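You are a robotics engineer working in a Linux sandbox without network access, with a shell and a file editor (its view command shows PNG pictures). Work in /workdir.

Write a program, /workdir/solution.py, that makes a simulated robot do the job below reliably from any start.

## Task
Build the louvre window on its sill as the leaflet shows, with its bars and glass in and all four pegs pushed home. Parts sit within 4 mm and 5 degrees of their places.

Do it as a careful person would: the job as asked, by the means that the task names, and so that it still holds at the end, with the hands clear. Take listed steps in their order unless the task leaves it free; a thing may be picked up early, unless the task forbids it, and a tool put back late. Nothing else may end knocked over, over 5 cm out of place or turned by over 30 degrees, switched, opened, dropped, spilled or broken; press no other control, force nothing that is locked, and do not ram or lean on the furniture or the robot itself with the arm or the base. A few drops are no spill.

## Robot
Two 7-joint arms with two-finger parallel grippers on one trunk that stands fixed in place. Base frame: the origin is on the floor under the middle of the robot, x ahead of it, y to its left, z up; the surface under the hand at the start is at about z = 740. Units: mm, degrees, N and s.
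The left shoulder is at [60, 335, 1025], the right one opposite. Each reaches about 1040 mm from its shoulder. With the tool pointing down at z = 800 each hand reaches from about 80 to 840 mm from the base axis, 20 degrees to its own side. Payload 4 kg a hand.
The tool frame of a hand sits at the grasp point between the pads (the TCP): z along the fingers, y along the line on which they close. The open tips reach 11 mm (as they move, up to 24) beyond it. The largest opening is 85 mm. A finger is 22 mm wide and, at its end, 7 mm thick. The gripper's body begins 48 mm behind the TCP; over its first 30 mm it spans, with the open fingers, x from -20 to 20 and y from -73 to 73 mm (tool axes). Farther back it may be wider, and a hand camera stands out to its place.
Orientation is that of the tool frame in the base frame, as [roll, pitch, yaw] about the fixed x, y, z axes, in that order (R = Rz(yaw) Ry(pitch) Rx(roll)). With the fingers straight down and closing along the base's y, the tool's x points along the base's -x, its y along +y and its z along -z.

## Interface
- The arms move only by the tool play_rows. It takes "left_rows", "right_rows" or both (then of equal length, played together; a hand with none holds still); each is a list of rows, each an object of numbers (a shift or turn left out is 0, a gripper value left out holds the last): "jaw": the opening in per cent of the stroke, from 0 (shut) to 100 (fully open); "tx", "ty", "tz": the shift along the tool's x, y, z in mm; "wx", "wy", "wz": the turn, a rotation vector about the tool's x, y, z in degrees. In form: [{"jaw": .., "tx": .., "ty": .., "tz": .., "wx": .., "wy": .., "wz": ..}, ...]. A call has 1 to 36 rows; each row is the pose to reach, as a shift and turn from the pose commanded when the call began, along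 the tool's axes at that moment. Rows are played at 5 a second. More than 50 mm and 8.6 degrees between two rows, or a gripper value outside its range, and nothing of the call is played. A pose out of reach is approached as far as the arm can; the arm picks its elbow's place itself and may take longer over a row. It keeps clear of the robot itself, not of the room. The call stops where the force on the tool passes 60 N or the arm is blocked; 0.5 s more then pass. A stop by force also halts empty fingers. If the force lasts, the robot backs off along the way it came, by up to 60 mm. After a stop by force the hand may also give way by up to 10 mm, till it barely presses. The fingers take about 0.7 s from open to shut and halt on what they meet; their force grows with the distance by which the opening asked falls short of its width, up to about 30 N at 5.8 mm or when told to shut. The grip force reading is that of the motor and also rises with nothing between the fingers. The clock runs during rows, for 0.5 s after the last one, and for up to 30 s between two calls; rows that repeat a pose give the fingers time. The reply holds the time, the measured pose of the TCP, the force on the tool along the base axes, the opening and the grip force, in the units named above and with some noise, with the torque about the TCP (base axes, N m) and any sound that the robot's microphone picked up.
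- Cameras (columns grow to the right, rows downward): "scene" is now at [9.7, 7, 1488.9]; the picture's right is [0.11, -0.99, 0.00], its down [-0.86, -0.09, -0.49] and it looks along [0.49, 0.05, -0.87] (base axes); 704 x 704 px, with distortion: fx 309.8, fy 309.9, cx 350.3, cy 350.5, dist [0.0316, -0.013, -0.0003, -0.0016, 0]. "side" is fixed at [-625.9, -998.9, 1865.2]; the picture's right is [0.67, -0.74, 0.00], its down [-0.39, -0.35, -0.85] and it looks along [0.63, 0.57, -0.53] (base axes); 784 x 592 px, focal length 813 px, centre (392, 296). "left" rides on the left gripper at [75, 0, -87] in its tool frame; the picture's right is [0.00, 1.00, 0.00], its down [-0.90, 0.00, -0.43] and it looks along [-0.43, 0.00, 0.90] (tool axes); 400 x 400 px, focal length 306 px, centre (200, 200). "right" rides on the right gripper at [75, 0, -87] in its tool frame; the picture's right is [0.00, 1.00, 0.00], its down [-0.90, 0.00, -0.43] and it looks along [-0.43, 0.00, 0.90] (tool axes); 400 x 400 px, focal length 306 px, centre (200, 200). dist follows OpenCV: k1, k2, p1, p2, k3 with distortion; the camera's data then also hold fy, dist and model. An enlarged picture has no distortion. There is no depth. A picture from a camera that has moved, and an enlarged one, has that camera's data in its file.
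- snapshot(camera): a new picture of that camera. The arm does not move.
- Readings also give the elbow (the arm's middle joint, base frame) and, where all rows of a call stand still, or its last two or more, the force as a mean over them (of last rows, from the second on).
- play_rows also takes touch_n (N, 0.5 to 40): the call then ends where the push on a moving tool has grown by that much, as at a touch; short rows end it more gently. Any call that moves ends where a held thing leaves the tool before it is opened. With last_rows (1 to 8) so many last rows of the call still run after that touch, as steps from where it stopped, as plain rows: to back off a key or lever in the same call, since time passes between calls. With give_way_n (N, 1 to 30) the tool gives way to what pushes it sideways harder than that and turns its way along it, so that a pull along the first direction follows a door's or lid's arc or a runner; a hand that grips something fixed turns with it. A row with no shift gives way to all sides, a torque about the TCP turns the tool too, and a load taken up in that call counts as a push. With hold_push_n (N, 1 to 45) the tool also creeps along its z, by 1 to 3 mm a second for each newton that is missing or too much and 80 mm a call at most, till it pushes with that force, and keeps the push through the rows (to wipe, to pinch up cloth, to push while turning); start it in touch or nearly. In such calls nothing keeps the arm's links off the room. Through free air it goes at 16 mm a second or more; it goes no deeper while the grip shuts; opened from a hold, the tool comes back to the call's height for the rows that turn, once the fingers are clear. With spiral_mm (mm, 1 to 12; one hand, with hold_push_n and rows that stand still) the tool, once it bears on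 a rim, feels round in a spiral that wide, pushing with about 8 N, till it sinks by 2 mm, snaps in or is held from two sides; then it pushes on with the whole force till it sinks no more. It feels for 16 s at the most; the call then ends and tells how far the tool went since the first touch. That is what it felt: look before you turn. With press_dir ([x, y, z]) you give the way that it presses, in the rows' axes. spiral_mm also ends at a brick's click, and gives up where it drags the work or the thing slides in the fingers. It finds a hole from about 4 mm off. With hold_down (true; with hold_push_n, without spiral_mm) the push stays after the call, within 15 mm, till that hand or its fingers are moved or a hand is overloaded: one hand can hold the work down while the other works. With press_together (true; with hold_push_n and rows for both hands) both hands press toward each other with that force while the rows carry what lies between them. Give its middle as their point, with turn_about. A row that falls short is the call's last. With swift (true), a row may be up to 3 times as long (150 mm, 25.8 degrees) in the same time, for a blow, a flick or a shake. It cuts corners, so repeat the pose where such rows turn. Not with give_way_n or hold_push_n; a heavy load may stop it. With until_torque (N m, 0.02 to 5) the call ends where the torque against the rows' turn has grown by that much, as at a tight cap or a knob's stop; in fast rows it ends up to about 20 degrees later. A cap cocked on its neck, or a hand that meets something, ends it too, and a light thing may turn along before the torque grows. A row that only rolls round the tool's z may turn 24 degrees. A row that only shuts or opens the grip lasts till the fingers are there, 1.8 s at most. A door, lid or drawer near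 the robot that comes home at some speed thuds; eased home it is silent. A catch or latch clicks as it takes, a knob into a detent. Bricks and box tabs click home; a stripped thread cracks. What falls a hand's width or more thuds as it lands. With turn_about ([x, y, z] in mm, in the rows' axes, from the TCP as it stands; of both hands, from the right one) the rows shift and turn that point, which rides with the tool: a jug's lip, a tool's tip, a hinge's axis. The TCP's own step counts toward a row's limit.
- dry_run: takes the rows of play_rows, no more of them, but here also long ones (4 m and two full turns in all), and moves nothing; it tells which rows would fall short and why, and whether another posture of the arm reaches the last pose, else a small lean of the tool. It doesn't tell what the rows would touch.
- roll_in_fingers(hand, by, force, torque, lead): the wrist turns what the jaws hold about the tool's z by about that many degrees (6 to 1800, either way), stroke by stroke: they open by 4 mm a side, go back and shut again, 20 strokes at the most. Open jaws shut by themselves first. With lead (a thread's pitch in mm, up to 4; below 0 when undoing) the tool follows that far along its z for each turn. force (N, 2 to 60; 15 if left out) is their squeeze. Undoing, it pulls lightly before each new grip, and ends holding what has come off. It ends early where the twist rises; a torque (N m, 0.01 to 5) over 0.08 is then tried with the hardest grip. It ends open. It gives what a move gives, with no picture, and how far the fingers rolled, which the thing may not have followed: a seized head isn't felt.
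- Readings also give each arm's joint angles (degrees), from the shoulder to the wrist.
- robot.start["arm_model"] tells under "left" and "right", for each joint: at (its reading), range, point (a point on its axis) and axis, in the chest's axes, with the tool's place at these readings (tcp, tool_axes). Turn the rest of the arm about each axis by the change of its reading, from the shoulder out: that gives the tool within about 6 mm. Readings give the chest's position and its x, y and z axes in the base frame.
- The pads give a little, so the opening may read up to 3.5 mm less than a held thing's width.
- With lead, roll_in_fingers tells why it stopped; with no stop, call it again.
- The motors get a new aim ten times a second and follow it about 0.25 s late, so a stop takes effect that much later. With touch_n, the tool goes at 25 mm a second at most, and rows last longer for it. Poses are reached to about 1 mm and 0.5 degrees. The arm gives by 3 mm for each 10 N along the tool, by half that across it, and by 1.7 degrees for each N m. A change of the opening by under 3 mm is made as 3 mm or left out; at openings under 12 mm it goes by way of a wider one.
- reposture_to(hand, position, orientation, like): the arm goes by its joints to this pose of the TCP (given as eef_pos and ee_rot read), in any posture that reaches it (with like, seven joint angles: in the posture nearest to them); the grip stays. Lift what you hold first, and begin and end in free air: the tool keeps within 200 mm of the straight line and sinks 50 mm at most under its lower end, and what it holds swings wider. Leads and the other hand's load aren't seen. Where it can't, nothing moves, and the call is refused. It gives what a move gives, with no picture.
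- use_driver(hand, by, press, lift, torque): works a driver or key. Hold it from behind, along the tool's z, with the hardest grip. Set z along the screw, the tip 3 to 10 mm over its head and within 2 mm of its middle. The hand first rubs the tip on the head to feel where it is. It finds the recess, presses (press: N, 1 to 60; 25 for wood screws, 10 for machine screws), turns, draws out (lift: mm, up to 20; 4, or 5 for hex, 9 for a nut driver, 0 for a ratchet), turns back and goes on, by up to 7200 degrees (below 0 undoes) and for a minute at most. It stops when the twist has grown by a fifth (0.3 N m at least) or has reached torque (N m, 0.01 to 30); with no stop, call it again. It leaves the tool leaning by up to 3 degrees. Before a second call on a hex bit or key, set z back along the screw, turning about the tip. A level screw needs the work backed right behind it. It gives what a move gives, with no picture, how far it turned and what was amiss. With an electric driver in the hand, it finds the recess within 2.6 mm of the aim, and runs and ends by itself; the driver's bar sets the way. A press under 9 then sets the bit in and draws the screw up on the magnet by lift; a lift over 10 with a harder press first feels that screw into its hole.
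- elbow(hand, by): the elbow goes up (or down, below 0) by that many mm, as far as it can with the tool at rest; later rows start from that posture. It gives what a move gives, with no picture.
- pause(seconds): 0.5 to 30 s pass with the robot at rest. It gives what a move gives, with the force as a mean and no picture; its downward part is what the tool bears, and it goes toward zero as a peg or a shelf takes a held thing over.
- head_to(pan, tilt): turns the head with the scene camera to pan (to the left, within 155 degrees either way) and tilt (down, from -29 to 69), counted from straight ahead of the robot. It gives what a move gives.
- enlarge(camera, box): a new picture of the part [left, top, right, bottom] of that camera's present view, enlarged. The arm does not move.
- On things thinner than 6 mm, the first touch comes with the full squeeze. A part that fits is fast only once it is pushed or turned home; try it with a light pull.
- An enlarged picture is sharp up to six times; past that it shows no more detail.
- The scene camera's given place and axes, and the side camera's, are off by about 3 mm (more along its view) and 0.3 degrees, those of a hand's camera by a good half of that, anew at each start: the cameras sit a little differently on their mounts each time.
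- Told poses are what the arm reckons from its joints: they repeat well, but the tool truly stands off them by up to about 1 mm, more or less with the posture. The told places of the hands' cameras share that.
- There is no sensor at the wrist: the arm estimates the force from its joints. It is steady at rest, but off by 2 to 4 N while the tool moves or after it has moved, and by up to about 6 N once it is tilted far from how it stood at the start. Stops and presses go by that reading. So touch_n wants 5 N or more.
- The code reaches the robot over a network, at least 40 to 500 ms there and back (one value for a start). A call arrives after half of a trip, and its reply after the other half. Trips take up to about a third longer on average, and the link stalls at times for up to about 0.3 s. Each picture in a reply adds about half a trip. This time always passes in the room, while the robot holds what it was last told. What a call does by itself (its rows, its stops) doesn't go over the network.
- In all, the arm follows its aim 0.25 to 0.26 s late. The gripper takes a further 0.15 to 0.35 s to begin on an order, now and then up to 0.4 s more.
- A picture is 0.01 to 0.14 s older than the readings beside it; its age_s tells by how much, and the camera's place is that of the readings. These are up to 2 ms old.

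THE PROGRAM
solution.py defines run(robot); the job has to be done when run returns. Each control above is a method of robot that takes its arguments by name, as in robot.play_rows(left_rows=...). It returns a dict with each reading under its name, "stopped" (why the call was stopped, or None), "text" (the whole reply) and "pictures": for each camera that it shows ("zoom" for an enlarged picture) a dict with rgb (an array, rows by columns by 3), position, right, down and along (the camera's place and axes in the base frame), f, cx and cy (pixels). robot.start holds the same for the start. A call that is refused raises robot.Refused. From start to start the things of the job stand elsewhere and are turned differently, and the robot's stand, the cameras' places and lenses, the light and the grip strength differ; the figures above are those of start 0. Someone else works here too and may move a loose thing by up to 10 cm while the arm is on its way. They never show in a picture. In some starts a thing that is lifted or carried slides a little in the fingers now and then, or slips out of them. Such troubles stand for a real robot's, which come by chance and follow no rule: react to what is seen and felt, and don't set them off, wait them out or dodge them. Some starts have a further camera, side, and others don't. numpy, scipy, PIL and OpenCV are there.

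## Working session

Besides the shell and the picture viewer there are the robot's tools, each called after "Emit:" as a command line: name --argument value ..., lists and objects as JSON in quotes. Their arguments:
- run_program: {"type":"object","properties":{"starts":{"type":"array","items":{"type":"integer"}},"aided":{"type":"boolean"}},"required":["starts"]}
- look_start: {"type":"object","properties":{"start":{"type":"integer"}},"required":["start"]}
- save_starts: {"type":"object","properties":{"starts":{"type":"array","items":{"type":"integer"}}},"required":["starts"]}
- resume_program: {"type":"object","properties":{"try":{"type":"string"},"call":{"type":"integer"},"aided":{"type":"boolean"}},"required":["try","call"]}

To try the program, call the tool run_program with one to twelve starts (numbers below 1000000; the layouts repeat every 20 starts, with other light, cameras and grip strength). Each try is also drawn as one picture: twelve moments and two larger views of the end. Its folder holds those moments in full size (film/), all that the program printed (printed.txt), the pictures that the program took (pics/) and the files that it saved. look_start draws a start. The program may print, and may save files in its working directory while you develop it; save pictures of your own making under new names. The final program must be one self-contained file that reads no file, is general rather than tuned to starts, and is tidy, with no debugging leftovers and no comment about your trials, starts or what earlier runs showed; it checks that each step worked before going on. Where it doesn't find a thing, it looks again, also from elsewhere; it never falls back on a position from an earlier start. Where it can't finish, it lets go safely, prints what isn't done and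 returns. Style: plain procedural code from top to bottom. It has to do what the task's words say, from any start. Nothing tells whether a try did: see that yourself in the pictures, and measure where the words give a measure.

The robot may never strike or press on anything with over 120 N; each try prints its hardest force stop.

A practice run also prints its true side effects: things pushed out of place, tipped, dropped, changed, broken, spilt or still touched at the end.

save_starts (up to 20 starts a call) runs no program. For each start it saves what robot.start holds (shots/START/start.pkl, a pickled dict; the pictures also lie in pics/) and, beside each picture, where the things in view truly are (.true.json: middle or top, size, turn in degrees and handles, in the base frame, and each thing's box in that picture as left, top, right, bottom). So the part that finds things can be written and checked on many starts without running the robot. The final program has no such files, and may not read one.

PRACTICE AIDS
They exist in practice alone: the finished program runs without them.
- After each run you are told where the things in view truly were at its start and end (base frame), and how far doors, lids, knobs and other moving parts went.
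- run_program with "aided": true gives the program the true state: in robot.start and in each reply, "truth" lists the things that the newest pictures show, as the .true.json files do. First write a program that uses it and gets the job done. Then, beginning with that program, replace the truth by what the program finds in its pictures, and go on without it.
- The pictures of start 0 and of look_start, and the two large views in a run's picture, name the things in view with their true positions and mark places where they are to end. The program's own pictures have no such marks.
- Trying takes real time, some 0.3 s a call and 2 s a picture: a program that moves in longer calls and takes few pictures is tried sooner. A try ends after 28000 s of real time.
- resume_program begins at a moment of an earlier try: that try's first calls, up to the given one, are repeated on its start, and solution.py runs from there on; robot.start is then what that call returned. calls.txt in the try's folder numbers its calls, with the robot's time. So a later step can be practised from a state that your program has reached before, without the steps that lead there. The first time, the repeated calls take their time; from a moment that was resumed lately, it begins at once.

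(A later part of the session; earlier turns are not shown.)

Emit:
run_program --starts '[40,41,43,45,47,49,50,52,53,54,55,56]'

```text
start 40: the program ran to its end; ended at 817 s after 396 calls; force stops 0; side effects: none; picture: runs/035_start40/film.png
truly, at the start (base frame, mm): window sill middle [533.0, 62.0, 760.0], turned -93.0 degrees; left jamb middle [460.0, 317.0, 885.0], turned -95.0 degrees; right jamb middle [581.0, 319.0, 885.0], turned -95.0 degrees; burglar bar middle [413.0, -220.0, 875.0], turned -87.0 degrees; burglar bar middle [456.0, -213.0, 875.0], turned -87.0 degrees; burglar bar middle [497.0, -215.0, 875.0], turned -87.0 degrees; burglar bar middle [539.0, -208.0, 875.0], turned -87.0 degrees; burglar bar middle [581.0, -210.0, 875.0], turned -87.0 degrees; glass blade middle [579.0, 511.0, 788.0], turned 15.0 degrees; glass blade middle [589.0, 476.0, 788.0], turned 15.0 degrees; glass blade middle [598.0, 441.0, 788.0], turned 15.0 degrees; head rail middle [393.0, 63.0, 756.0], turned -90.0 degrees; frame peg middle [627.0, -328.0, 763.0], turned -115.0 degrees; frame peg middle [613.0, -356.0, 763.0], turned -115.0 degrees; frame peg middle [600.0, -385.0, 763.0], turned -115.0 degrees; frame peg middle [586.0, -414.0, 763.0], turned -115.0 degrees
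truly, at the end (base frame, mm): window sill middle [537.0, 62.0, 760.0], turned -95.0 degrees; left jamb middle [515.0, 196.0, 885.0], turned -95.0 degrees; right jamb middle [492.0, -68.0, 885.0], turned -94.0 degrees; burglar bar middle [532.0, 150.0, 877.0], turned -83.0 degrees; burglar bar middle [528.0, 107.0, 877.0], turned -82.0 degrees; burglar bar middle [522.0, 63.0, 877.0], turned -84.0 degrees; burglar bar middle [524.0, 21.0, 877.0], turned -86.0 degrees; burglar bar middle [517.0, -25.0, 877.0], turned -86.0 degrees; glass blade middle [579.0, 511.0, 788.0], turned 15.0 degrees; glass blade middle [589.0, 476.0, 788.0], turned 15.0 degrees; glass blade middle [598.0, 441.0, 788.0], turned 15.0 degrees; head rail middle [335.0, 66.0, 756.0], turned -93.0 degrees; frame peg middle [626.0, -328.0, 763.0], turned -115.0 degrees; frame peg middle [612.0, -357.0, 763.0], turned -115.0 degrees; frame peg middle [599.0, -386.0, 763.0], turned -116.0 degrees; frame peg middle [476.0, 208.0, 763.0], turned -98.0 degrees
Stopping, as the peg does not go home.
Not in place: head rail, glass blade, glass blade, glass blade, peg, peg, peg, peg.

start 41: the program ran to its end; ended at 877 s after 459 calls; force stops 0; side effects: none; picture: runs/035_start41/film.png
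truly, at the start (base frame, mm): window sill middle [602.0, 60.0, 760.0], turned -92.0 degrees; left jamb middle [464.0, 299.0, 885.0], turned -87.0 degrees; right jamb middle [583.0, 319.0, 885.0], turned -87.0 degrees; burglar bar middle [371.0, -192.0, 875.0], turned -99.0 degrees; burglar bar middle [415.0, -193.0, 875.0], turned -99.0 degrees; burglar bar middle [455.0, -205.0, 875.0], turned -99.0 degrees; burglar bar middle [498.0, -206.0, 875.0], turned -99.0 degrees; burglar bar middle [537.0, -217.0, 875.0], turned -99.0 degrees; glass blade middle [488.0, 497.0, 788.0], turned -14.0 degrees; glass blade middle [479.0, 462.0, 788.0], turned -14.0 degrees; glass blade middle [470.0, 427.0, 788.0], turned -14.0 degrees; head rail middle [443.0, 62.0, 756.0], turned -79.0 degrees; frame peg middle [421.0, -322.0, 763.0], turned -117.0 degrees; frame peg middle [407.0, -350.0, 763.0], turned -117.0 degrees; frame peg middle [392.0, -379.0, 763.0], turned -117.0 degrees; frame peg middle [378.0, -408.0, 763.0], turned -117.0 degrees
truly, at the end (base frame, mm): window sill middle [573.0, 66.0, 760.0], turned -90.0 degrees; left jamb middle [540.0, 198.0, 885.0], turned -91.0 degrees; right jamb middle [538.0, -67.0, 885.0], turned -90.0 degrees; burglar bar middle [563.0, 151.0, 877.0], turned -82.0 degrees; burglar bar middle [563.0, 112.0, 877.0], turned -78.0 degrees; burglar bar middle [563.0, 64.0, 877.0], turned -82.0 degrees; burglar bar middle [562.0, 25.0, 877.0], turned -82.0 degrees; burglar bar middle [562.0, -19.0, 877.0], turned -82.0 degrees; glass blade middle [488.0, 497.0, 788.0], turned -14.0 degrees; glass blade middle [479.0, 462.0, 788.0], turned -14.0 degrees; glass blade middle [527.0, 66.0, 819.0], turned -90.0 degrees; head rail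 middle [369.0, 64.0, 756.0], turned -91.0 degrees; frame peg middle [527.0, 205.0, 765.0], turned -91.0 degrees; frame peg middle [527.0, -73.0, 764.0], turned -90.0 degrees; frame peg middle [392.0, -379.0, 763.0], turned -116.0 degrees; frame peg middle [378.0, -407.0, 763.0], turned -116.0 degrees
Looking again, as something is in the way of the right hand.
Stopping, as cannot find the glass blade.
Not in place: head rail, glass blade, glass blade, glass blade, peg, peg.

start 43: the program ran to its end; ended at 1118 s after 628 calls; force stops 0; side effects: none; picture: runs/035_start43/film.png
truly, at the start (base frame, mm): window sill middle [591.0, 38.0, 760.0], turned -87.0 degrees; left jamb middle [511.0, 289.0, 885.0], turned -81.0 degrees; right jamb middle [627.0, 320.0, 885.0], turned -81.0 degrees; burglar bar middle [436.0, -212.0, 875.0], turned -90.0 degrees; burglar bar middle [479.0, -207.0, 875.0], turned -90.0 degrees; burglar bar middle [520.0, -212.0, 875.0], turned -90.0 degrees; burglar bar middle [563.0, -207.0, 875.0], turned -90.0 degrees; burglar bar middle [604.0, -212.0, 875.0], turned -90.0 degrees; glass blade middle [559.0, 524.0, 788.0], turned -1.0 degrees; glass blade middle [558.0, 488.0, 788.0], turned -1.0 degrees; glass blade middle [557.0, 452.0, 788.0], turned -1.0 degrees; head rail middle [372.0, 63.0, 756.0], turned -87.0 degrees; frame peg middle [464.0, -300.0, 763.0], turned -70.0 degrees; frame peg middle [476.0, -330.0, 763.0], turned -70.0 degrees; frame peg middle [487.0, -360.0, 763.0], turned -70.0 degrees; frame peg middle [498.0, -390.0, 763.0], turned -70.0 degrees
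truly, at the end (base frame, mm): window sill middle [594.0, 39.0, 760.0], turned -87.0 degrees; left jamb middle [553.0, 169.0, 885.0], turned -87.0 degrees; right jamb middle [568.0, -96.0, 885.0], turned -87.0 degrees; burglar bar middle [576.0, 126.0, 877.0], turned -77.0 degrees; burglar bar middle [581.0, 82.0, 877.0], turned -78.0 degrees; burglar bar middle [584.0, 36.0, 877.0], turned -80.0 degrees; burglar bar middle [580.0, -9.0, 877.0], turned -79.0 degrees; burglar bar middle [585.0, -50.0, 877.0], turned -84.0 degrees; glass blade middle [559.0, 524.0, 788.0], turned -1.0 degrees; glass blade middle [553.0, 488.0, 788.0], turned -2.0 degrees; glass blade middle [548.0, 36.0, 819.0], turned -87.0 degrees; head rail middle [372.0, 63.0, 756.0], turned -87.0 degrees; frame peg middle [464.0, -300.0, 763.0], turned -70.0 degrees; frame peg middle [476.0, -329.0, 763.0], turned -71.0 degrees; frame peg middle [556.0, -102.0, 765.0], turned -87.0 degrees; frame peg middle [541.0, 175.0, 765.0], turned -87.0 degrees
Looking again, as the glass blade does not go in.
Looking again, as the glass blade does not go in.
Looking again, as the glass blade does not go in.
Looking again, as the glass blade does not go in.
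Looking again, as the glass blade does not go in.
Looking again, as the glass blade does not go in.
Stopping, as the glass blade does not go home.
Not in place: head rail, glass blade, glass blade, glass blade, peg, peg.

start 45: the program ran to its end; ended at 638 s after 343 calls; force stops 0; side effects: none; picture: runs/035_start45/film.png
truly, at the start (base frame, mm): window sill middle [527.0, 60.0, 760.0], turned -91.0 degrees; left jamb middle [446.0, 320.0, 885.0], turned -88.0 degrees; right jamb middle [566.0, 337.0, 885.0], turned -88.0 degrees; burglar bar middle [465.0, -203.0, 875.0], turned -97.0 degrees; burglar bar middle [508.0, -202.0, 875.0], turned -97.0 degrees; burglar bar middle [549.0, -212.0, 875.0], turned -97.0 degrees; burglar bar middle [592.0, -212.0, 875.0], turned -97.0 degrees; burglar bar middle [632.0, -222.0, 875.0], turned -97.0 degrees; glass blade middle [566.0, 496.0, 788.0], turned -5.0 degrees; glass blade middle [563.0, 460.0, 788.0], turned -5.0 degrees; glass blade middle [560.0, 424.0, 788.0], turned -5.0 degrees; head rail middle [373.0, 46.0, 756.0], turned -90.0 degrees; frame peg middle [644.0, -307.0, 763.0], turned -106.0 degrees; frame peg middle [636.0, -337.0, 763.0], turned -106.0 degrees; frame peg middle [627.0, -368.0, 763.0], turned -106.0 degrees; frame peg middle [618.0, -399.0, 763.0], turned -106.0 degrees
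truly, at the end (base frame, mm): window sill middle [530.0, 60.0, 760.0], turned -90.0 degrees; left jamb middle [497.0, 192.0, 885.0], turned -90.0 degrees; right jamb middle [497.0, -73.0, 885.0], turned -90.0 degrees; burglar bar middle [520.0, 151.0, 877.0], turned -79.0 degrees; burglar bar middle [517.0, 104.0, 877.0], turned -80.0 degrees; burglar bar middle [514.0, 57.0, 877.0], turned -81.0 degrees; burglar bar middle [520.0, 19.0, 877.0], turned -81.0 degrees; burglar bar middle [516.0, -31.0, 877.0], turned -81.0 degrees; glass blade middle [566.0, 496.0, 788.0], turned -5.0 degrees; glass blade middle [563.0, 460.0, 788.0], turned -5.0 degrees; glass blade middle [485.0, 59.0, 819.0], turned -90.0 degrees; head rail middle [326.0, 46.0, 756.0], turned -91.0 degrees; frame peg middle [644.0, -307.0, 763.0], turned -107.0 degrees; frame peg middle [635.0, -338.0, 763.0], turned -107.0 degrees; frame peg middle [485.0, -78.0, 765.0], turned -90.0 degrees; frame peg middle [485.0, 199.0, 765.0], turned -90.0 degrees
Stopping, as cannot find the glass blade.
Not in place: head rail, glass blade, glass blade, glass blade, peg, peg.

start 47: the program ran to its end; ended at 566 s after 271 calls; force stops 0; side effects: none; picture: runs/035_start47/film.png
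truly, at the start (base frame, mm): window sill middle [584.0, 49.0, 760.0], turned -91.0 degrees; left jamb middle [468.0, 301.0, 885.0], turned -84.0 degrees; right jamb middle [586.0, 327.0, 885.0], turned -84.0 degrees; burglar bar middle [375.0, -209.0, 875.0], turned -86.0 degrees; burglar bar middle [418.0, -201.0, 875.0], turned -86.0 degrees; burglar bar middle [459.0, -203.0, 875.0], turned -86.0 degrees; burglar bar middle [501.0, -195.0, 875.0], turned -86.0 degrees; burglar bar middle [543.0, -197.0, 875.0], turned -86.0 degrees; glass blade middle [624.0, 503.0, 788.0], turned 21.0 degrees; glass blade middle [636.0, 470.0, 788.0], turned 21.0 degrees; glass blade middle [649.0, 436.0, 788.0], turned 21.0 degrees; head rail middle [366.0, 47.0, 756.0], turned -92.0 degrees; frame peg middle [421.0, -314.0, 763.0], turned -61.0 degrees; frame peg middle [437.0, -342.0, 763.0], turned -61.0 degrees; frame peg middle [452.0, -370.0, 763.0], turned -61.0 degrees; frame peg middle [468.0, -397.0, 763.0], turned -61.0 degrees
truly, at the end (base frame, mm): window sill middle [556.0, 57.0, 760.0], turned -80.0 degrees; left jamb middle [500.0, 181.0, 885.0], turned -80.0 degrees; right jamb middle [545.0, -79.0, 885.0], turned -80.0 degrees; burglar bar middle [526.0, 144.0, 877.0], turned -71.0 degrees; burglar bar middle [538.0, 100.0, 877.0], turned -76.0 degrees; burglar bar middle [543.0, 55.0, 877.0], turned -71.0 degrees; burglar bar middle [551.0, 11.0, 877.0], turned -71.0 degrees; burglar bar middle [561.0, -29.0, 877.0], turned -71.0 degrees; glass blade middle [624.0, 503.0, 788.0], turned 21.0 degrees; glass blade middle [636.0, 470.0, 788.0], turned 21.0 degrees; glass blade middle [649.0, 436.0, 788.0], turned 21.0 degrees; head rail middle [366.0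, 47.0, 756.0], turned -92.0 degrees; frame peg middle [421.0, -314.0, 763.0], turned -61.0 degrees; frame peg middle [437.0, -342.0, 763.0], turned -61.0 degrees; frame peg middle [497.0, -90.0, 759.0], turned -91.0 degrees; frame peg middle [488.0, 186.0, 765.0], turned -81.0 degrees
Stopping, as cannot find the peg.
Not in place: head rail, glass blade, glass blade, glass blade, peg, peg, peg.

start 49: the program ran to its end; ended at 632 s after 355 calls; force stops 0; side effects: none; picture: runs/035_start49/film.png
truly, at the start (base frame, mm): window sill middle [564.0, 63.0, 760.0], turned -89.0 degrees; left jamb middle [393.0, 304.0, 885.0], turned -87.0 degrees; right jamb middle [512.0, 324.0, 885.0], turned -87.0 degrees; burglar bar middle [413.0, -215.0, 875.0], turned -87.0 degrees; burglar bar middle [455.0, -207.0, 875.0], turned -87.0 degrees; burglar bar middle [497.0, -210.0, 875.0], turned -87.0 degrees; burglar bar middle [539.0, -202.0, 875.0], turned -87.0 degrees; burglar bar middle [580.0, -205.0, 875.0], turned -87.0 degrees; glass blade middle [518.0, 473.0, 788.0], turned 4.0 degrees; glass blade middle [521.0, 437.0, 788.0], turned 4.0 degrees; glass blade middle [523.0, 401.0, 788.0], turned 4.0 degrees; head rail middle [409.0, 57.0, 756.0], turned -102.0 degrees; frame peg middle [614.0, -327.0, 763.0], turned -68.0 degrees; frame peg middle [626.0, -357.0, 763.0], turned -68.0 degrees; frame peg middle [638.0, -386.0, 763.0], turned -68.0 degrees; frame peg middle [650.0, -416.0, 763.0], turned -68.0 degrees
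truly, at the end (base frame, mm): window sill middle [566.0, 64.0, 760.0], turned -88.0 degrees; left jamb middle [529.0, 195.0, 885.0], turned -88.0 degrees; right jamb middle [536.0, -69.0, 885.0], turned -88.0 degrees; burglar bar middle [548.0, 148.0, 877.0], turned -78.0 degrees; burglar bar middle [555.0, 107.0, 877.0], turned -79.0 degrees; burglar bar middle [556.0, 67.0, 877.0], turned -80.0 degrees; burglar bar middle [557.0, 22.0, 877.0], turned -80.0 degrees; burglar bar middle [555.0, -25.0, 877.0], turned -83.0 degrees; glass blade middle [518.0, 473.0, 788.0], turned 4.0 degrees; glass blade middle [521.0, 62.0, 885.0], turned -88.0 degrees; glass blade middle [521.0, 63.0, 819.0], turned -88.0 degrees; head rail middle [362.0, 55.0, 756.0], turned -89.0 degrees; frame peg middle [614.0, -324.0, 763.0], turned -69.0 degrees; frame peg middle [626.0, -354.0, 763.0], turned -70.0 degrees; frame peg middle [525.0, -76.0, 765.0], turned -87.0 degrees; frame peg middle [517.0, 202.0, 765.0], turned -90.0 degrees
Stopping, as cannot find the glass blade.
Not in place: head rail, glass blade, glass blade, peg, peg.

start 50: the program ran to its end; ended at 405 s after 232 calls; force stops 0; side effects: none; picture: runs/035_start50/film.png
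truly, at the start (base frame, mm): window sill middle [595.0, 43.0, 760.0], turned -108.0 degrees; left jamb middle [401.0, 302.0, 885.0], turned -92.0 degrees; right jamb middle [522.0, 311.0, 885.0], turned -92.0 degrees; burglar bar middle [443.0, -225.0, 875.0], turned -90.0 degrees; burglar bar middle [486.0, -220.0, 875.0], turned -90.0 degrees; burglar bar middle [527.0, -225.0, 875.0], turned -90.0 degrees; burglar bar middle [570.0, -220.0, 875.0], turned -90.0 degrees; burglar bar middle [611.0, -225.0, 875.0], turned -90.0 degrees; glass blade middle [569.0, 458.0, 788.0], turned 1.0 degrees; glass blade middle [570.0, 422.0, 788.0], turned 1.0 degrees; glass blade middle [570.0, 386.0, 788.0], turned 1.0 degrees; head rail middle [403.0, 60.0, 756.0], turned -84.0 degrees; frame peg middle [453.0, -308.0, 763.0], turned -118.0 degrees; frame peg middle [438.0, -336.0, 763.0], turned -118.0 degrees; frame peg middle [423.0, -365.0, 763.0], turned -118.0 degrees; frame peg middle [408.0, -393.0, 763.0], turned -118.0 degrees
truly, at the end (base frame, mm): window sill middle [595.0, 43.0, 760.0], turned -108.0 degrees; left jamb middle [602.0, 179.0, 885.0], turned -108.0 degrees; right jamb middle [522.0, -74.0, 885.0], turned -108.0 degrees; burglar bar middle [612.0, 132.0, 877.0], turned -89.0 degrees; burglar bar middle [596.0, 89.0, 877.0], turned -90.0 degrees; burglar bar middle [582.0, 47.0, 877.0], turned -91.0 degrees; burglar bar middle [569.0, 5.0, 877.0], turned -92.0 degrees; burglar bar middle [554.0, -39.0, 877.0], turned -94.0 degrees; glass blade middle [569.0, 458.0, 788.0], turned 1.0 degrees; glass blade middle [570.0, 422.0, 788.0], turned 1.0 degrees; glass blade middle [570.0, 386.0, 788.0], turned 1.0 degrees; head rail middle [390.0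, 64.0, 756.0], turned -108.0 degrees; frame peg middle [529.0, 217.0, 746.0], turned -105.0 degrees; frame peg middle [437.0, -337.0, 763.0], turned -117.0 degrees; frame peg middle [422.0, -365.0, 763.0], turned -117.0 degrees; frame peg middle [407.0, -394.0, 763.0], turned -117.0 degrees
Looking again, as the left arm did not get where it was sent.
Looking again, as the left arm did not get where it was sent.
Looking again, as the left arm did not get where it was sent.
Stopping, as cannot see the sill.
Not in place: head rail, glass blade, glass blade, glass blade, peg, peg, peg, peg.

start 52: the program ran to its end; ended at 773 s after 426 calls; force stops 0; side effects: none; picture: runs/035_start52/film.png
truly, at the start (base frame, mm): window sill middle [541.0, 48.0, 760.0], turned -90.0 degrees; left jamb middle [442.0, 290.0, 885.0], turned -93.0 degrees; right jamb middle [562.0, 298.0, 885.0], turned -93.0 degrees; burglar bar middle [414.0, -208.0, 875.0], turned -96.0 degrees; burglar bar middle [457.0, -207.0, 875.0], turned -96.0 degrees; burglar bar middle [497.0, -216.0, 875.0], turned -96.0 degrees; burglar bar middle [540.0, -215.0, 875.0], turned -96.0 degrees; burglar bar middle [581.0, -224.0, 875.0], turned -96.0 degrees; glass blade middle [528.0, 522.0, 788.0], turned -21.0 degrees; glass blade middle [515.0, 488.0, 788.0], turned -21.0 degrees; glass blade middle [503.0, 455.0, 788.0], turned -21.0 degrees; head rail middle [381.0, 44.0, 756.0], turned -88.0 degrees; frame peg middle [629.0, -301.0, 763.0], turned -113.0 degrees; frame peg middle [617.0, -330.0, 763.0], turned -113.0 degrees; frame peg middle [604.0, -360.0, 763.0], turned -113.0 degrees; frame peg middle [592.0, -389.0, 763.0], turned -113.0 degrees
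truly, at the end (base frame, mm): window sill middle [546.0, 50.0, 760.0], turned -89.0 degrees; left jamb middle [511.0, 182.0, 885.0], turned -90.0 degrees; right jamb middle [514.0, -83.0, 885.0], turned -89.0 degrees; burglar bar middle [535.0, 141.0, 877.0], turned -80.0 degrees; burglar bar middle [536.0, 91.0, 877.0], turned -81.0 degrees; burglar bar middle [530.0, 47.0, 877.0], turned -81.0 degrees; burglar bar middle [537.0, 9.0, 877.0], turned -80.0 degrees; burglar bar middle [531.0, -35.0, 877.0], turned -81.0 degrees; glass blade middle [528.0, 522.0, 788.0], turned -21.0 degrees; glass blade middle [515.0, 488.0, 788.0], turned -21.0 degrees; glass blade middle [501.0, 48.0, 819.0], turned -89.0 degrees; head rail middle [340.0, 44.0, 756.0], turned -90.0 degrees; frame peg middle [622.0, -320.0, 763.0], turned -114.0 degrees; frame peg middle [609.0, -349.0, 763.0], turned -114.0 degrees; frame peg middle [503.0, -89.0, 765.0], turned -90.0 degrees; frame peg middle [499.0, 188.0, 765.0], turned -91.0 degrees
Stopping, as cannot find the glass blade.
Not in place: head rail, glass blade, glass blade, glass blade, peg, peg.

start 53: the program ran to its end; ended at 673 s after 395 calls; force stops 0; side effects: none; picture: runs/035_start53/film.png
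truly, at the start (base frame, mm): window sill middle [594.0, 41.0, 760.0], turned -91.0 degrees; left jamb middle [491.0, 295.0, 885.0], turned -90.0 degrees; right jamb middle [611.0, 307.0, 885.0], turned -90.0 degrees; burglar bar middle [436.0, -212.0, 875.0], turned -90.0 degrees; burglar bar middle [479.0, -207.0, 875.0], turned -90.0 degrees; burglar bar middle [520.0, -212.0, 875.0], turned -90.0 degrees; burglar bar middle [563.0, -207.0, 875.0], turned -90.0 degrees; burglar bar middle [604.0, -212.0, 875.0], turned -90.0 degrees; glass blade middle [489.0, 482.0, 788.0], turned -20.0 degrees; glass blade middle [477.0, 448.0, 788.0], turned -20.0 degrees; glass blade middle [465.0, 414.0, 788.0], turned -20.0 degrees; head rail middle [383.0, 66.0, 756.0], turned -82.0 degrees; frame peg middle [494.0, -329.0, 763.0], turned -79.0 degrees; frame peg middle [500.0, -361.0, 763.0], turned -79.0 degrees; frame peg middle [506.0, -392.0, 763.0], turned -79.0 degrees; frame peg middle [513.0, -423.0, 763.0], turned -79.0 degrees
truly, at the end (base frame, mm): window sill middle [597.0, 42.0, 760.0], turned -92.0 degrees; left jamb middle [567.0, 175.0, 885.0], turned -92.0 degrees; right jamb middle [558.0, -89.0, 885.0], turned -92.0 degrees; burglar bar middle [587.0, 131.0, 877.0], turned -81.0 degrees; burglar bar middle [582.0, 84.0, 877.0], turned -83.0 degrees; burglar bar middle [583.0, 39.0, 877.0], turned -83.0 degrees; burglar bar middle [585.0, 1.0, 877.0], turned -84.0 degrees; burglar bar middle [581.0, -46.0, 877.0], turned -87.0 degrees; glass blade middle [489.0, 482.0, 788.0], turned -20.0 degrees; glass blade middle [477.0, 448.0, 788.0], turned -20.0 degrees; glass blade middle [465.0, 414.0, 788.0], turned -20.0 degrees; head rail middle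 [392.0, 65.0, 756.0], turned -91.0 degrees; frame peg middle [494.0, -329.0, 763.0], turned -79.0 degrees; frame peg middle [500.0, -360.0, 763.0], turned -79.0 degrees; frame peg middle [506.0, -391.0, 763.0], turned -80.0 degrees; frame peg middle [545.0, 183.0, 765.0], turned -96.0 degrees
Stopping, as the peg does not go home.
Not in place: head rail, glass blade, glass blade, glass blade, peg, peg, peg, peg.

start 54: the program ran to its end; ended at 1171 s after 523 calls; force stops 0; side effects: none; picture: runs/035_start54/film.png
truly, at the start (base frame, mm): window sill middle [549.0, 54.0, 760.0], turned -90.0 degrees; left jamb middle [462.0, 301.0, 885.0], turned -89.0 degrees; right jamb middle [582.0, 315.0, 885.0], turned -89.0 degrees; burglar bar middle [430.0, -205.0, 875.0], turned -94.0 degrees; burglar bar middle [473.0, -203.0, 875.0], turned -94.0 degrees; burglar bar middle [513.0, -211.0, 875.0], turned -94.0 degrees; burglar bar middle [556.0, -209.0, 875.0], turned -94.0 degrees; burglar bar middle [597.0, -218.0, 875.0], turned -94.0 degrees; glass blade middle [571.0, 490.0, 788.0], turned 7.0 degrees; glass blade middle [575.0, 454.0, 788.0], turned 7.0 degrees; glass blade middle [579.0, 418.0, 788.0], turned 7.0 degrees; head rail middle [389.0, 41.0, 756.0], turned -94.0 degrees; frame peg middle [448.0, -302.0, 763.0], turned -110.0 degrees; frame peg middle [437.0, -332.0, 763.0], turned -110.0 degrees; frame peg middle [426.0, -362.0, 763.0], turned -110.0 degrees; frame peg middle [415.0, -392.0, 763.0], turned -110.0 degrees
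truly, at the end (base frame, mm): window sill middle [551.0, 55.0, 760.0], turned -90.0 degrees; left jamb middle [517.0, 187.0, 885.0], turned -89.0 degrees; right jamb middle [518.0, -77.0, 885.0], turned -90.0 degrees; burglar bar middle [538.0, 143.0, 877.0], turned -77.0 degrees; burglar bar middle [538.0, 99.0, 877.0], turned -81.0 degrees; burglar bar middle [538.0, 55.0, 877.0], turned -80.0 degrees; burglar bar middle [539.0, 11.0, 877.0], turned -82.0 degrees; burglar bar middle [539.0, -33.0, 877.0], turned -83.0 degrees; glass blade middle [506.0, 54.0, 951.0], turned -90.0 degrees; glass blade middle [506.0, 55.0, 885.0], turned -90.0 degrees; glass blade middle [506.0, 56.0, 819.0], turned -90.0 degrees; head rail middle [518.0, 56.0, 1006.0], turned -89.0 degrees; frame peg middle [505.0, 194.0, 764.0], turned -91.0 degrees; frame peg middle [506.0, -84.0, 765.0], turned -90.0 degrees; frame peg middle [502.0, 194.0, 1004.0], turned -89.0 degrees; frame peg middle [507.0, -84.0, 1004.0], turned -90.0 degrees
The window is built.

start 55: the program ran to its end; ended at 161 s after 88 calls; force stops 0; side effects: none; picture: runs/035_start55/film.png
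truly, at the start (base frame, mm): window sill middle [559.0, 60.0, 760.0], turned -98.0 degrees; left jamb middle [445.0, 321.0, 885.0], turned -96.0 degrees; right jamb middle [566.0, 321.0, 885.0], turned -96.0 degrees; burglar bar middle [396.0, -219.0, 875.0], turned -91.0 degrees; burglar bar middle [439.0, -214.0, 875.0], turned -91.0 degrees; burglar bar middle [480.0, -219.0, 875.0], turned -91.0 degrees; burglar bar middle [523.0, -215.0, 875.0], turned -91.0 degrees; burglar bar middle [564.0, -220.0, 875.0], turned -91.0 degrees; glass blade middle [571.0, 499.0, 788.0], turned -3.0 degrees; glass blade middle [569.0, 463.0, 788.0], turned -3.0 degrees; glass blade middle [567.0, 427.0, 788.0], turned -3.0 degrees; head rail middle [396.0, 74.0, 756.0], turned -82.0 degrees; frame peg middle [620.0, -301.0, 763.0], turned -95.0 degrees; frame peg middle [617.0, -333.0, 763.0], turned -95.0 degrees; frame peg middle [614.0, -365.0, 763.0], turned -95.0 degrees; frame peg middle [611.0, -397.0, 763.0], turned -95.0 degrees
truly, at the end (base frame, mm): window sill middle [559.0, 60.0, 760.0], turned -98.0 degrees; left jamb middle [445.0, 321.0, 885.0], turned -96.0 degrees; right jamb middle [566.0, 321.0, 885.0], turned -96.0 degrees; burglar bar middle [556.0, 147.0, 877.0], turned -82.0 degrees; burglar bar middle [555.0, 107.0, 877.0], turned -85.0 degrees; burglar bar middle [545.0, 95.0, 895.0], turned -89.0 degrees; burglar bar middle [523.0, -215.0, 875.0], turned -91.0 degrees; burglar bar middle [564.0, -220.0, 875.0], turned -91.0 degrees; glass blade middle [571.0, 499.0, 788.0], turned -3.0 degrees; glass blade middle [569.0, 463.0, 788.0], turned -3.0 degrees; glass blade middle [567.0, 427.0, 788.0], turned -3.0 degrees; head rail middle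 [396.0, 74.0, 756.0], turned -82.0 degrees; frame peg middle [620.0, -301.0, 763.0], turned -95.0 degrees; frame peg middle [617.0, -333.0, 763.0], turned -95.0 degrees; frame peg middle [614.0, -365.0, 763.0], turned -95.0 degrees; frame peg middle [611.0, -397.0, 763.0], turned -95.0 degrees
Looking again, as the bar slipped out of the fingers.
Stopping, as cannot find the bar.
Not in place: head rail, bar, bar, bar, jamb, jamb, glass blade, glass blade, glass blade, peg, peg, peg, peg.

start 56: the program ran to its end; ended at 711 s after 404 calls; force stops 0; side effects: none; picture: runs/035_start56/film.png
truly, at the start (base frame, mm): window sill middle [561.0, 52.0, 760.0], turned -80.0 degrees; left jamb middle [384.0, 300.0, 885.0], turned -82.0 degrees; right jamb middle [501.0, 330.0, 885.0], turned -82.0 degrees; burglar bar middle [397.0, -207.0, 875.0], turned -94.0 degrees; burglar bar middle [440.0, -205.0, 875.0], turned -94.0 degrees; burglar bar middle [481.0, -213.0, 875.0], turned -94.0 degrees; burglar bar middle [524.0, -211.0, 875.0], turned -94.0 degrees; burglar bar middle [564.0, -219.0, 875.0], turned -94.0 degrees; glass blade middle [607.0, 508.0, 788.0], turned 12.0 degrees; glass blade middle [615.0, 473.0, 788.0], turned 12.0 degrees; glass blade middle [622.0, 438.0, 788.0], turned 12.0 degrees; head rail middle [414.0, 41.0, 756.0], turned -89.0 degrees; frame peg middle [566.0, -342.0, 763.0], turned -68.0 degrees; frame peg middle [578.0, -372.0, 763.0], turned -68.0 degrees; frame peg middle [590.0, -402.0, 763.0], turned -68.0 degrees; frame peg middle [602.0, -431.0, 763.0], turned -68.0 degrees
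truly, at the end (base frame, mm): window sill middle [566.0, 54.0, 760.0], turned -78.0 degrees; left jamb middle [507.0, 177.0, 885.0], turned -78.0 degrees; right jamb middle [560.0, -83.0, 885.0], turned -78.0 degrees; burglar bar middle [536.0, 138.0, 877.0], turned -70.0 degrees; burglar bar middle [547.0, 95.0, 877.0], turned -71.0 degrees; burglar bar middle [550.0, 52.0, 877.0], turned -72.0 degrees; burglar bar middle [559.0, 10.0, 877.0], turned -77.0 degrees; burglar bar middle [570.0, -32.0, 877.0], turned -78.0 degrees; glass blade middle [607.0, 508.0, 788.0], turned 12.0 degrees; glass blade middle [522.0, 45.0, 885.0], turned -78.0 degrees; glass blade middle [522.0, 45.0, 819.0], turned -78.0 degrees; head rail middle [359.0, 32.0, 756.0], turned -80.0 degrees; frame peg middle [566.0, -343.0, 763.0], turned -68.0 degrees; frame peg middle [578.0, -373.0, 763.0], turned -68.0 degrees; frame peg middle [550.0, -91.0, 765.0], turned -79.0 degrees; frame peg middle [494.0, 181.0, 765.0], turned -80.0 degrees
Stopping, as cannot find the glass blade.
Not in place: head rail, glass blade, glass blade, peg, peg.
```

```bash
cd /workdir; for s in 41 45 49 52 56 54; do echo "== $s"; grep -h "inspect glass" runs/035_start$s/log.txt | cut -c1-150; done; echo; sed -n '/SAVE glass_blade2_0/,/SAVE glass_blade2_1/p' runs/035_start43/log.txt | grep -v '^left\|^right\|^chest\|^head' | cut -c1-230 | head -24
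```

```text
== 41
453 inspect glass blade 453 [-0.5 0.4 -0.0 -0.0 -0.2 0.0] [0.54]
== 45
337 inspect glass blade 337 [-0.3 -0.8 -0.0 0.0 -0.1 0.0] [0.59]
== 49
327 inspect glass blade 327 [-0.3 -0.6 0.0 0.0 -0.1 0.0] [0.61]
345 inspect glass blade 345 [-0.4 -0.0 -0.0 -0.0 -0.2 -0.0] [0.54]
== 52
420 inspect glass blade 420 [-0.6 -0.7 0.0 0.0 -0.3 0.1] [0.53]
== 56
379 inspect glass blade 379 [-1.0 0.9 0.0 -0.0 -0.5 0.0] [0.65]
398 inspect glass blade 398 [-0.4 -0.5 -0.0 0.0 -0.2 0.1] [0.56]
== 54
308 inspect glass blade 308 [-0.4 0.0 0.0 -0.0 -0.2 0.4] [0.78]
325 inspect glass blade 325 [-0.8 -0.4 -0.0 0.0 -0.4 0.1] [0.66]
342 inspect glass blade 342 [-0.4 -0.4 -0.0 0.0 -0.2 0.0] [0.70]
```

```bash
cd /workdir && grep -n "SAVE\|TROUBLE" runs/035_start43/log.txt | tail -24 | cut -c1-100 | head -8; sed -n '/SAVE glass_blade1_0/,$p' runs/035_start43/log.txt | grep -v '^left\|^right\|^chest\|^head' | cut -c1-230 | head -24
```

```text
93:165 ==== SAVE peg1_0 call 165
122:199 ==== SAVE peg1_1 call 199
170:235 ==== SAVE peg2_0 call 235
192:264 ==== SAVE peg2_1 call 264
236:299 ==== SAVE glass_blade1_0 call 299
248:321 ==== SAVE glass_blade1_1 call 321
277:367 TROUBLE the glass blade does not go in
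299:367 ==== SAVE trouble367 call 367
299 ==== SAVE glass_blade1_0 call 299
301 spot rack of glass [301] [559.0 488.0 750.0][0.00 0.00 -1.27] [0.5 0.9 0.0 0.0 -0.0 -0.0] 0.95
303 grip glass blade [-0.3 -0.6 -0.5 0.1 0.2 0.0] [-20.4, 42.6, -10.5, 90.7, 9.7, 47.4, 7.3]
309 sight [308, 309] [-0.8 -1.1 2.9 -0.8 0.4 -0.2] held [0.95] [1.00 0.92] anchors [0.77 0.96 0.10 0.68 0.00 0.87] ['[0.6 -0.0 -0.4]', '[0.0 -0.0 -0.0]']
312 lined [-0.24 -0.01 -0.58] [0.12 0.16 -0.07] [28.2, 30.3, -27.9, 106.9, 61.8, 44.3, -9.4]
312 in [-0.50 -0.00 76.11 0.12 0.16 -0.07] [-0.6 0.3 -3.9]
314 in [-0.22 -0.26 -2.92 -0.02 0.16 -0.10] [-0.3 -0.7 -2.3]
318 spot sill [318] [594.2 38.6 780.0][-0.00 -0.00 3.17] [-0.0 -0.0 0.0 0.0 -0.0 0.0] 0.88
318 inspect glass blade 318 [-0.5 -0.4 -0.0 0.0 -0.2 -0.1] [0.56]
319 spot rack of glass [319] [559.0 523.2 750.0][0.00 0.00 -1.29] [-0.8 35.2 0.0 -0.0 0.0 -0.0] 0.65
320 spot rack of glass [320] [559.3 523.3 750.0][0.00 0.00 -1.26] [0.3 0.1 -0.0 -0.0 0.0 0.0] 0.70
321 stray glass blade 321 1.0
321 ==== SAVE glass_blade1_1 call 321
323 spot rack of glass [323] [560.3 524.3 750.0][0.00 0.00 -1.31] [1.0 1.0 0.0 0.0 -0.0 -0.1] 0.63
325 grip glass blade [0.0 0.7 0.2 -0.2 0.0 -0.1] [-28.2, 44.9, -17.7, 87.7, 16.1, 50.0, 6.1]
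331 sight [330, 331] [-1.2 -0.2 2.1 -0.8 0.2 -0.3] held [0.98] [1.00 0.97] anchors [0.83 0.94 0.10 0.64 0.00 0.87] ['[0.4 0.1 -0.6]', '[0.0 -0.1 -0.1]']
333 lined [0.16 0.18 0.49] [0.36 0.05 0.12] [24.5, 31.9, -33.7, 106.5, 64.7, 47.4, -11.5]
333 in [0.39 0.17 76.84 0.36 0.05 0.12] [-1.1 -0.3 -4.5]
334    > play_rows ('l', '[498.0 30.4 907.8]', '[-1.1 -1.9 -2.9]', 4.8) stopped in row 6 (left hand): TOUCH
335 in [0.05 -1.03 73.10 -0.09 0.05 0.14] [-0.3 -2.9 -3.5]
339 sight [338, 339] [-0.6 -0.3 0.1 -0.0 0.2 0.1] held [1.00] [1.00 1.00] anchors [0.77 0.96 0.15 0.64 0.00 0.84] ['[0.3 -0.1 -0.4]', '[0.0 -0.0 -0.1]']
342 lined [-0.32 0.47 -0.34] [-0.53 0.08 -0.20] [24.3, 31.5, -33.2, 107.2, 65.0, 46.0, -11.5]
342 in [-0.42 0.49 76.35 -0.53 0.08 -0.20] [-0.4 -0.4 -3.5]
343    > play_rows ('l', '[497.3 32.4 907.3]', '[-0.8 -1.5 -3.6]', 4.8) stopped in row 6 (left hand): TOUCH
```

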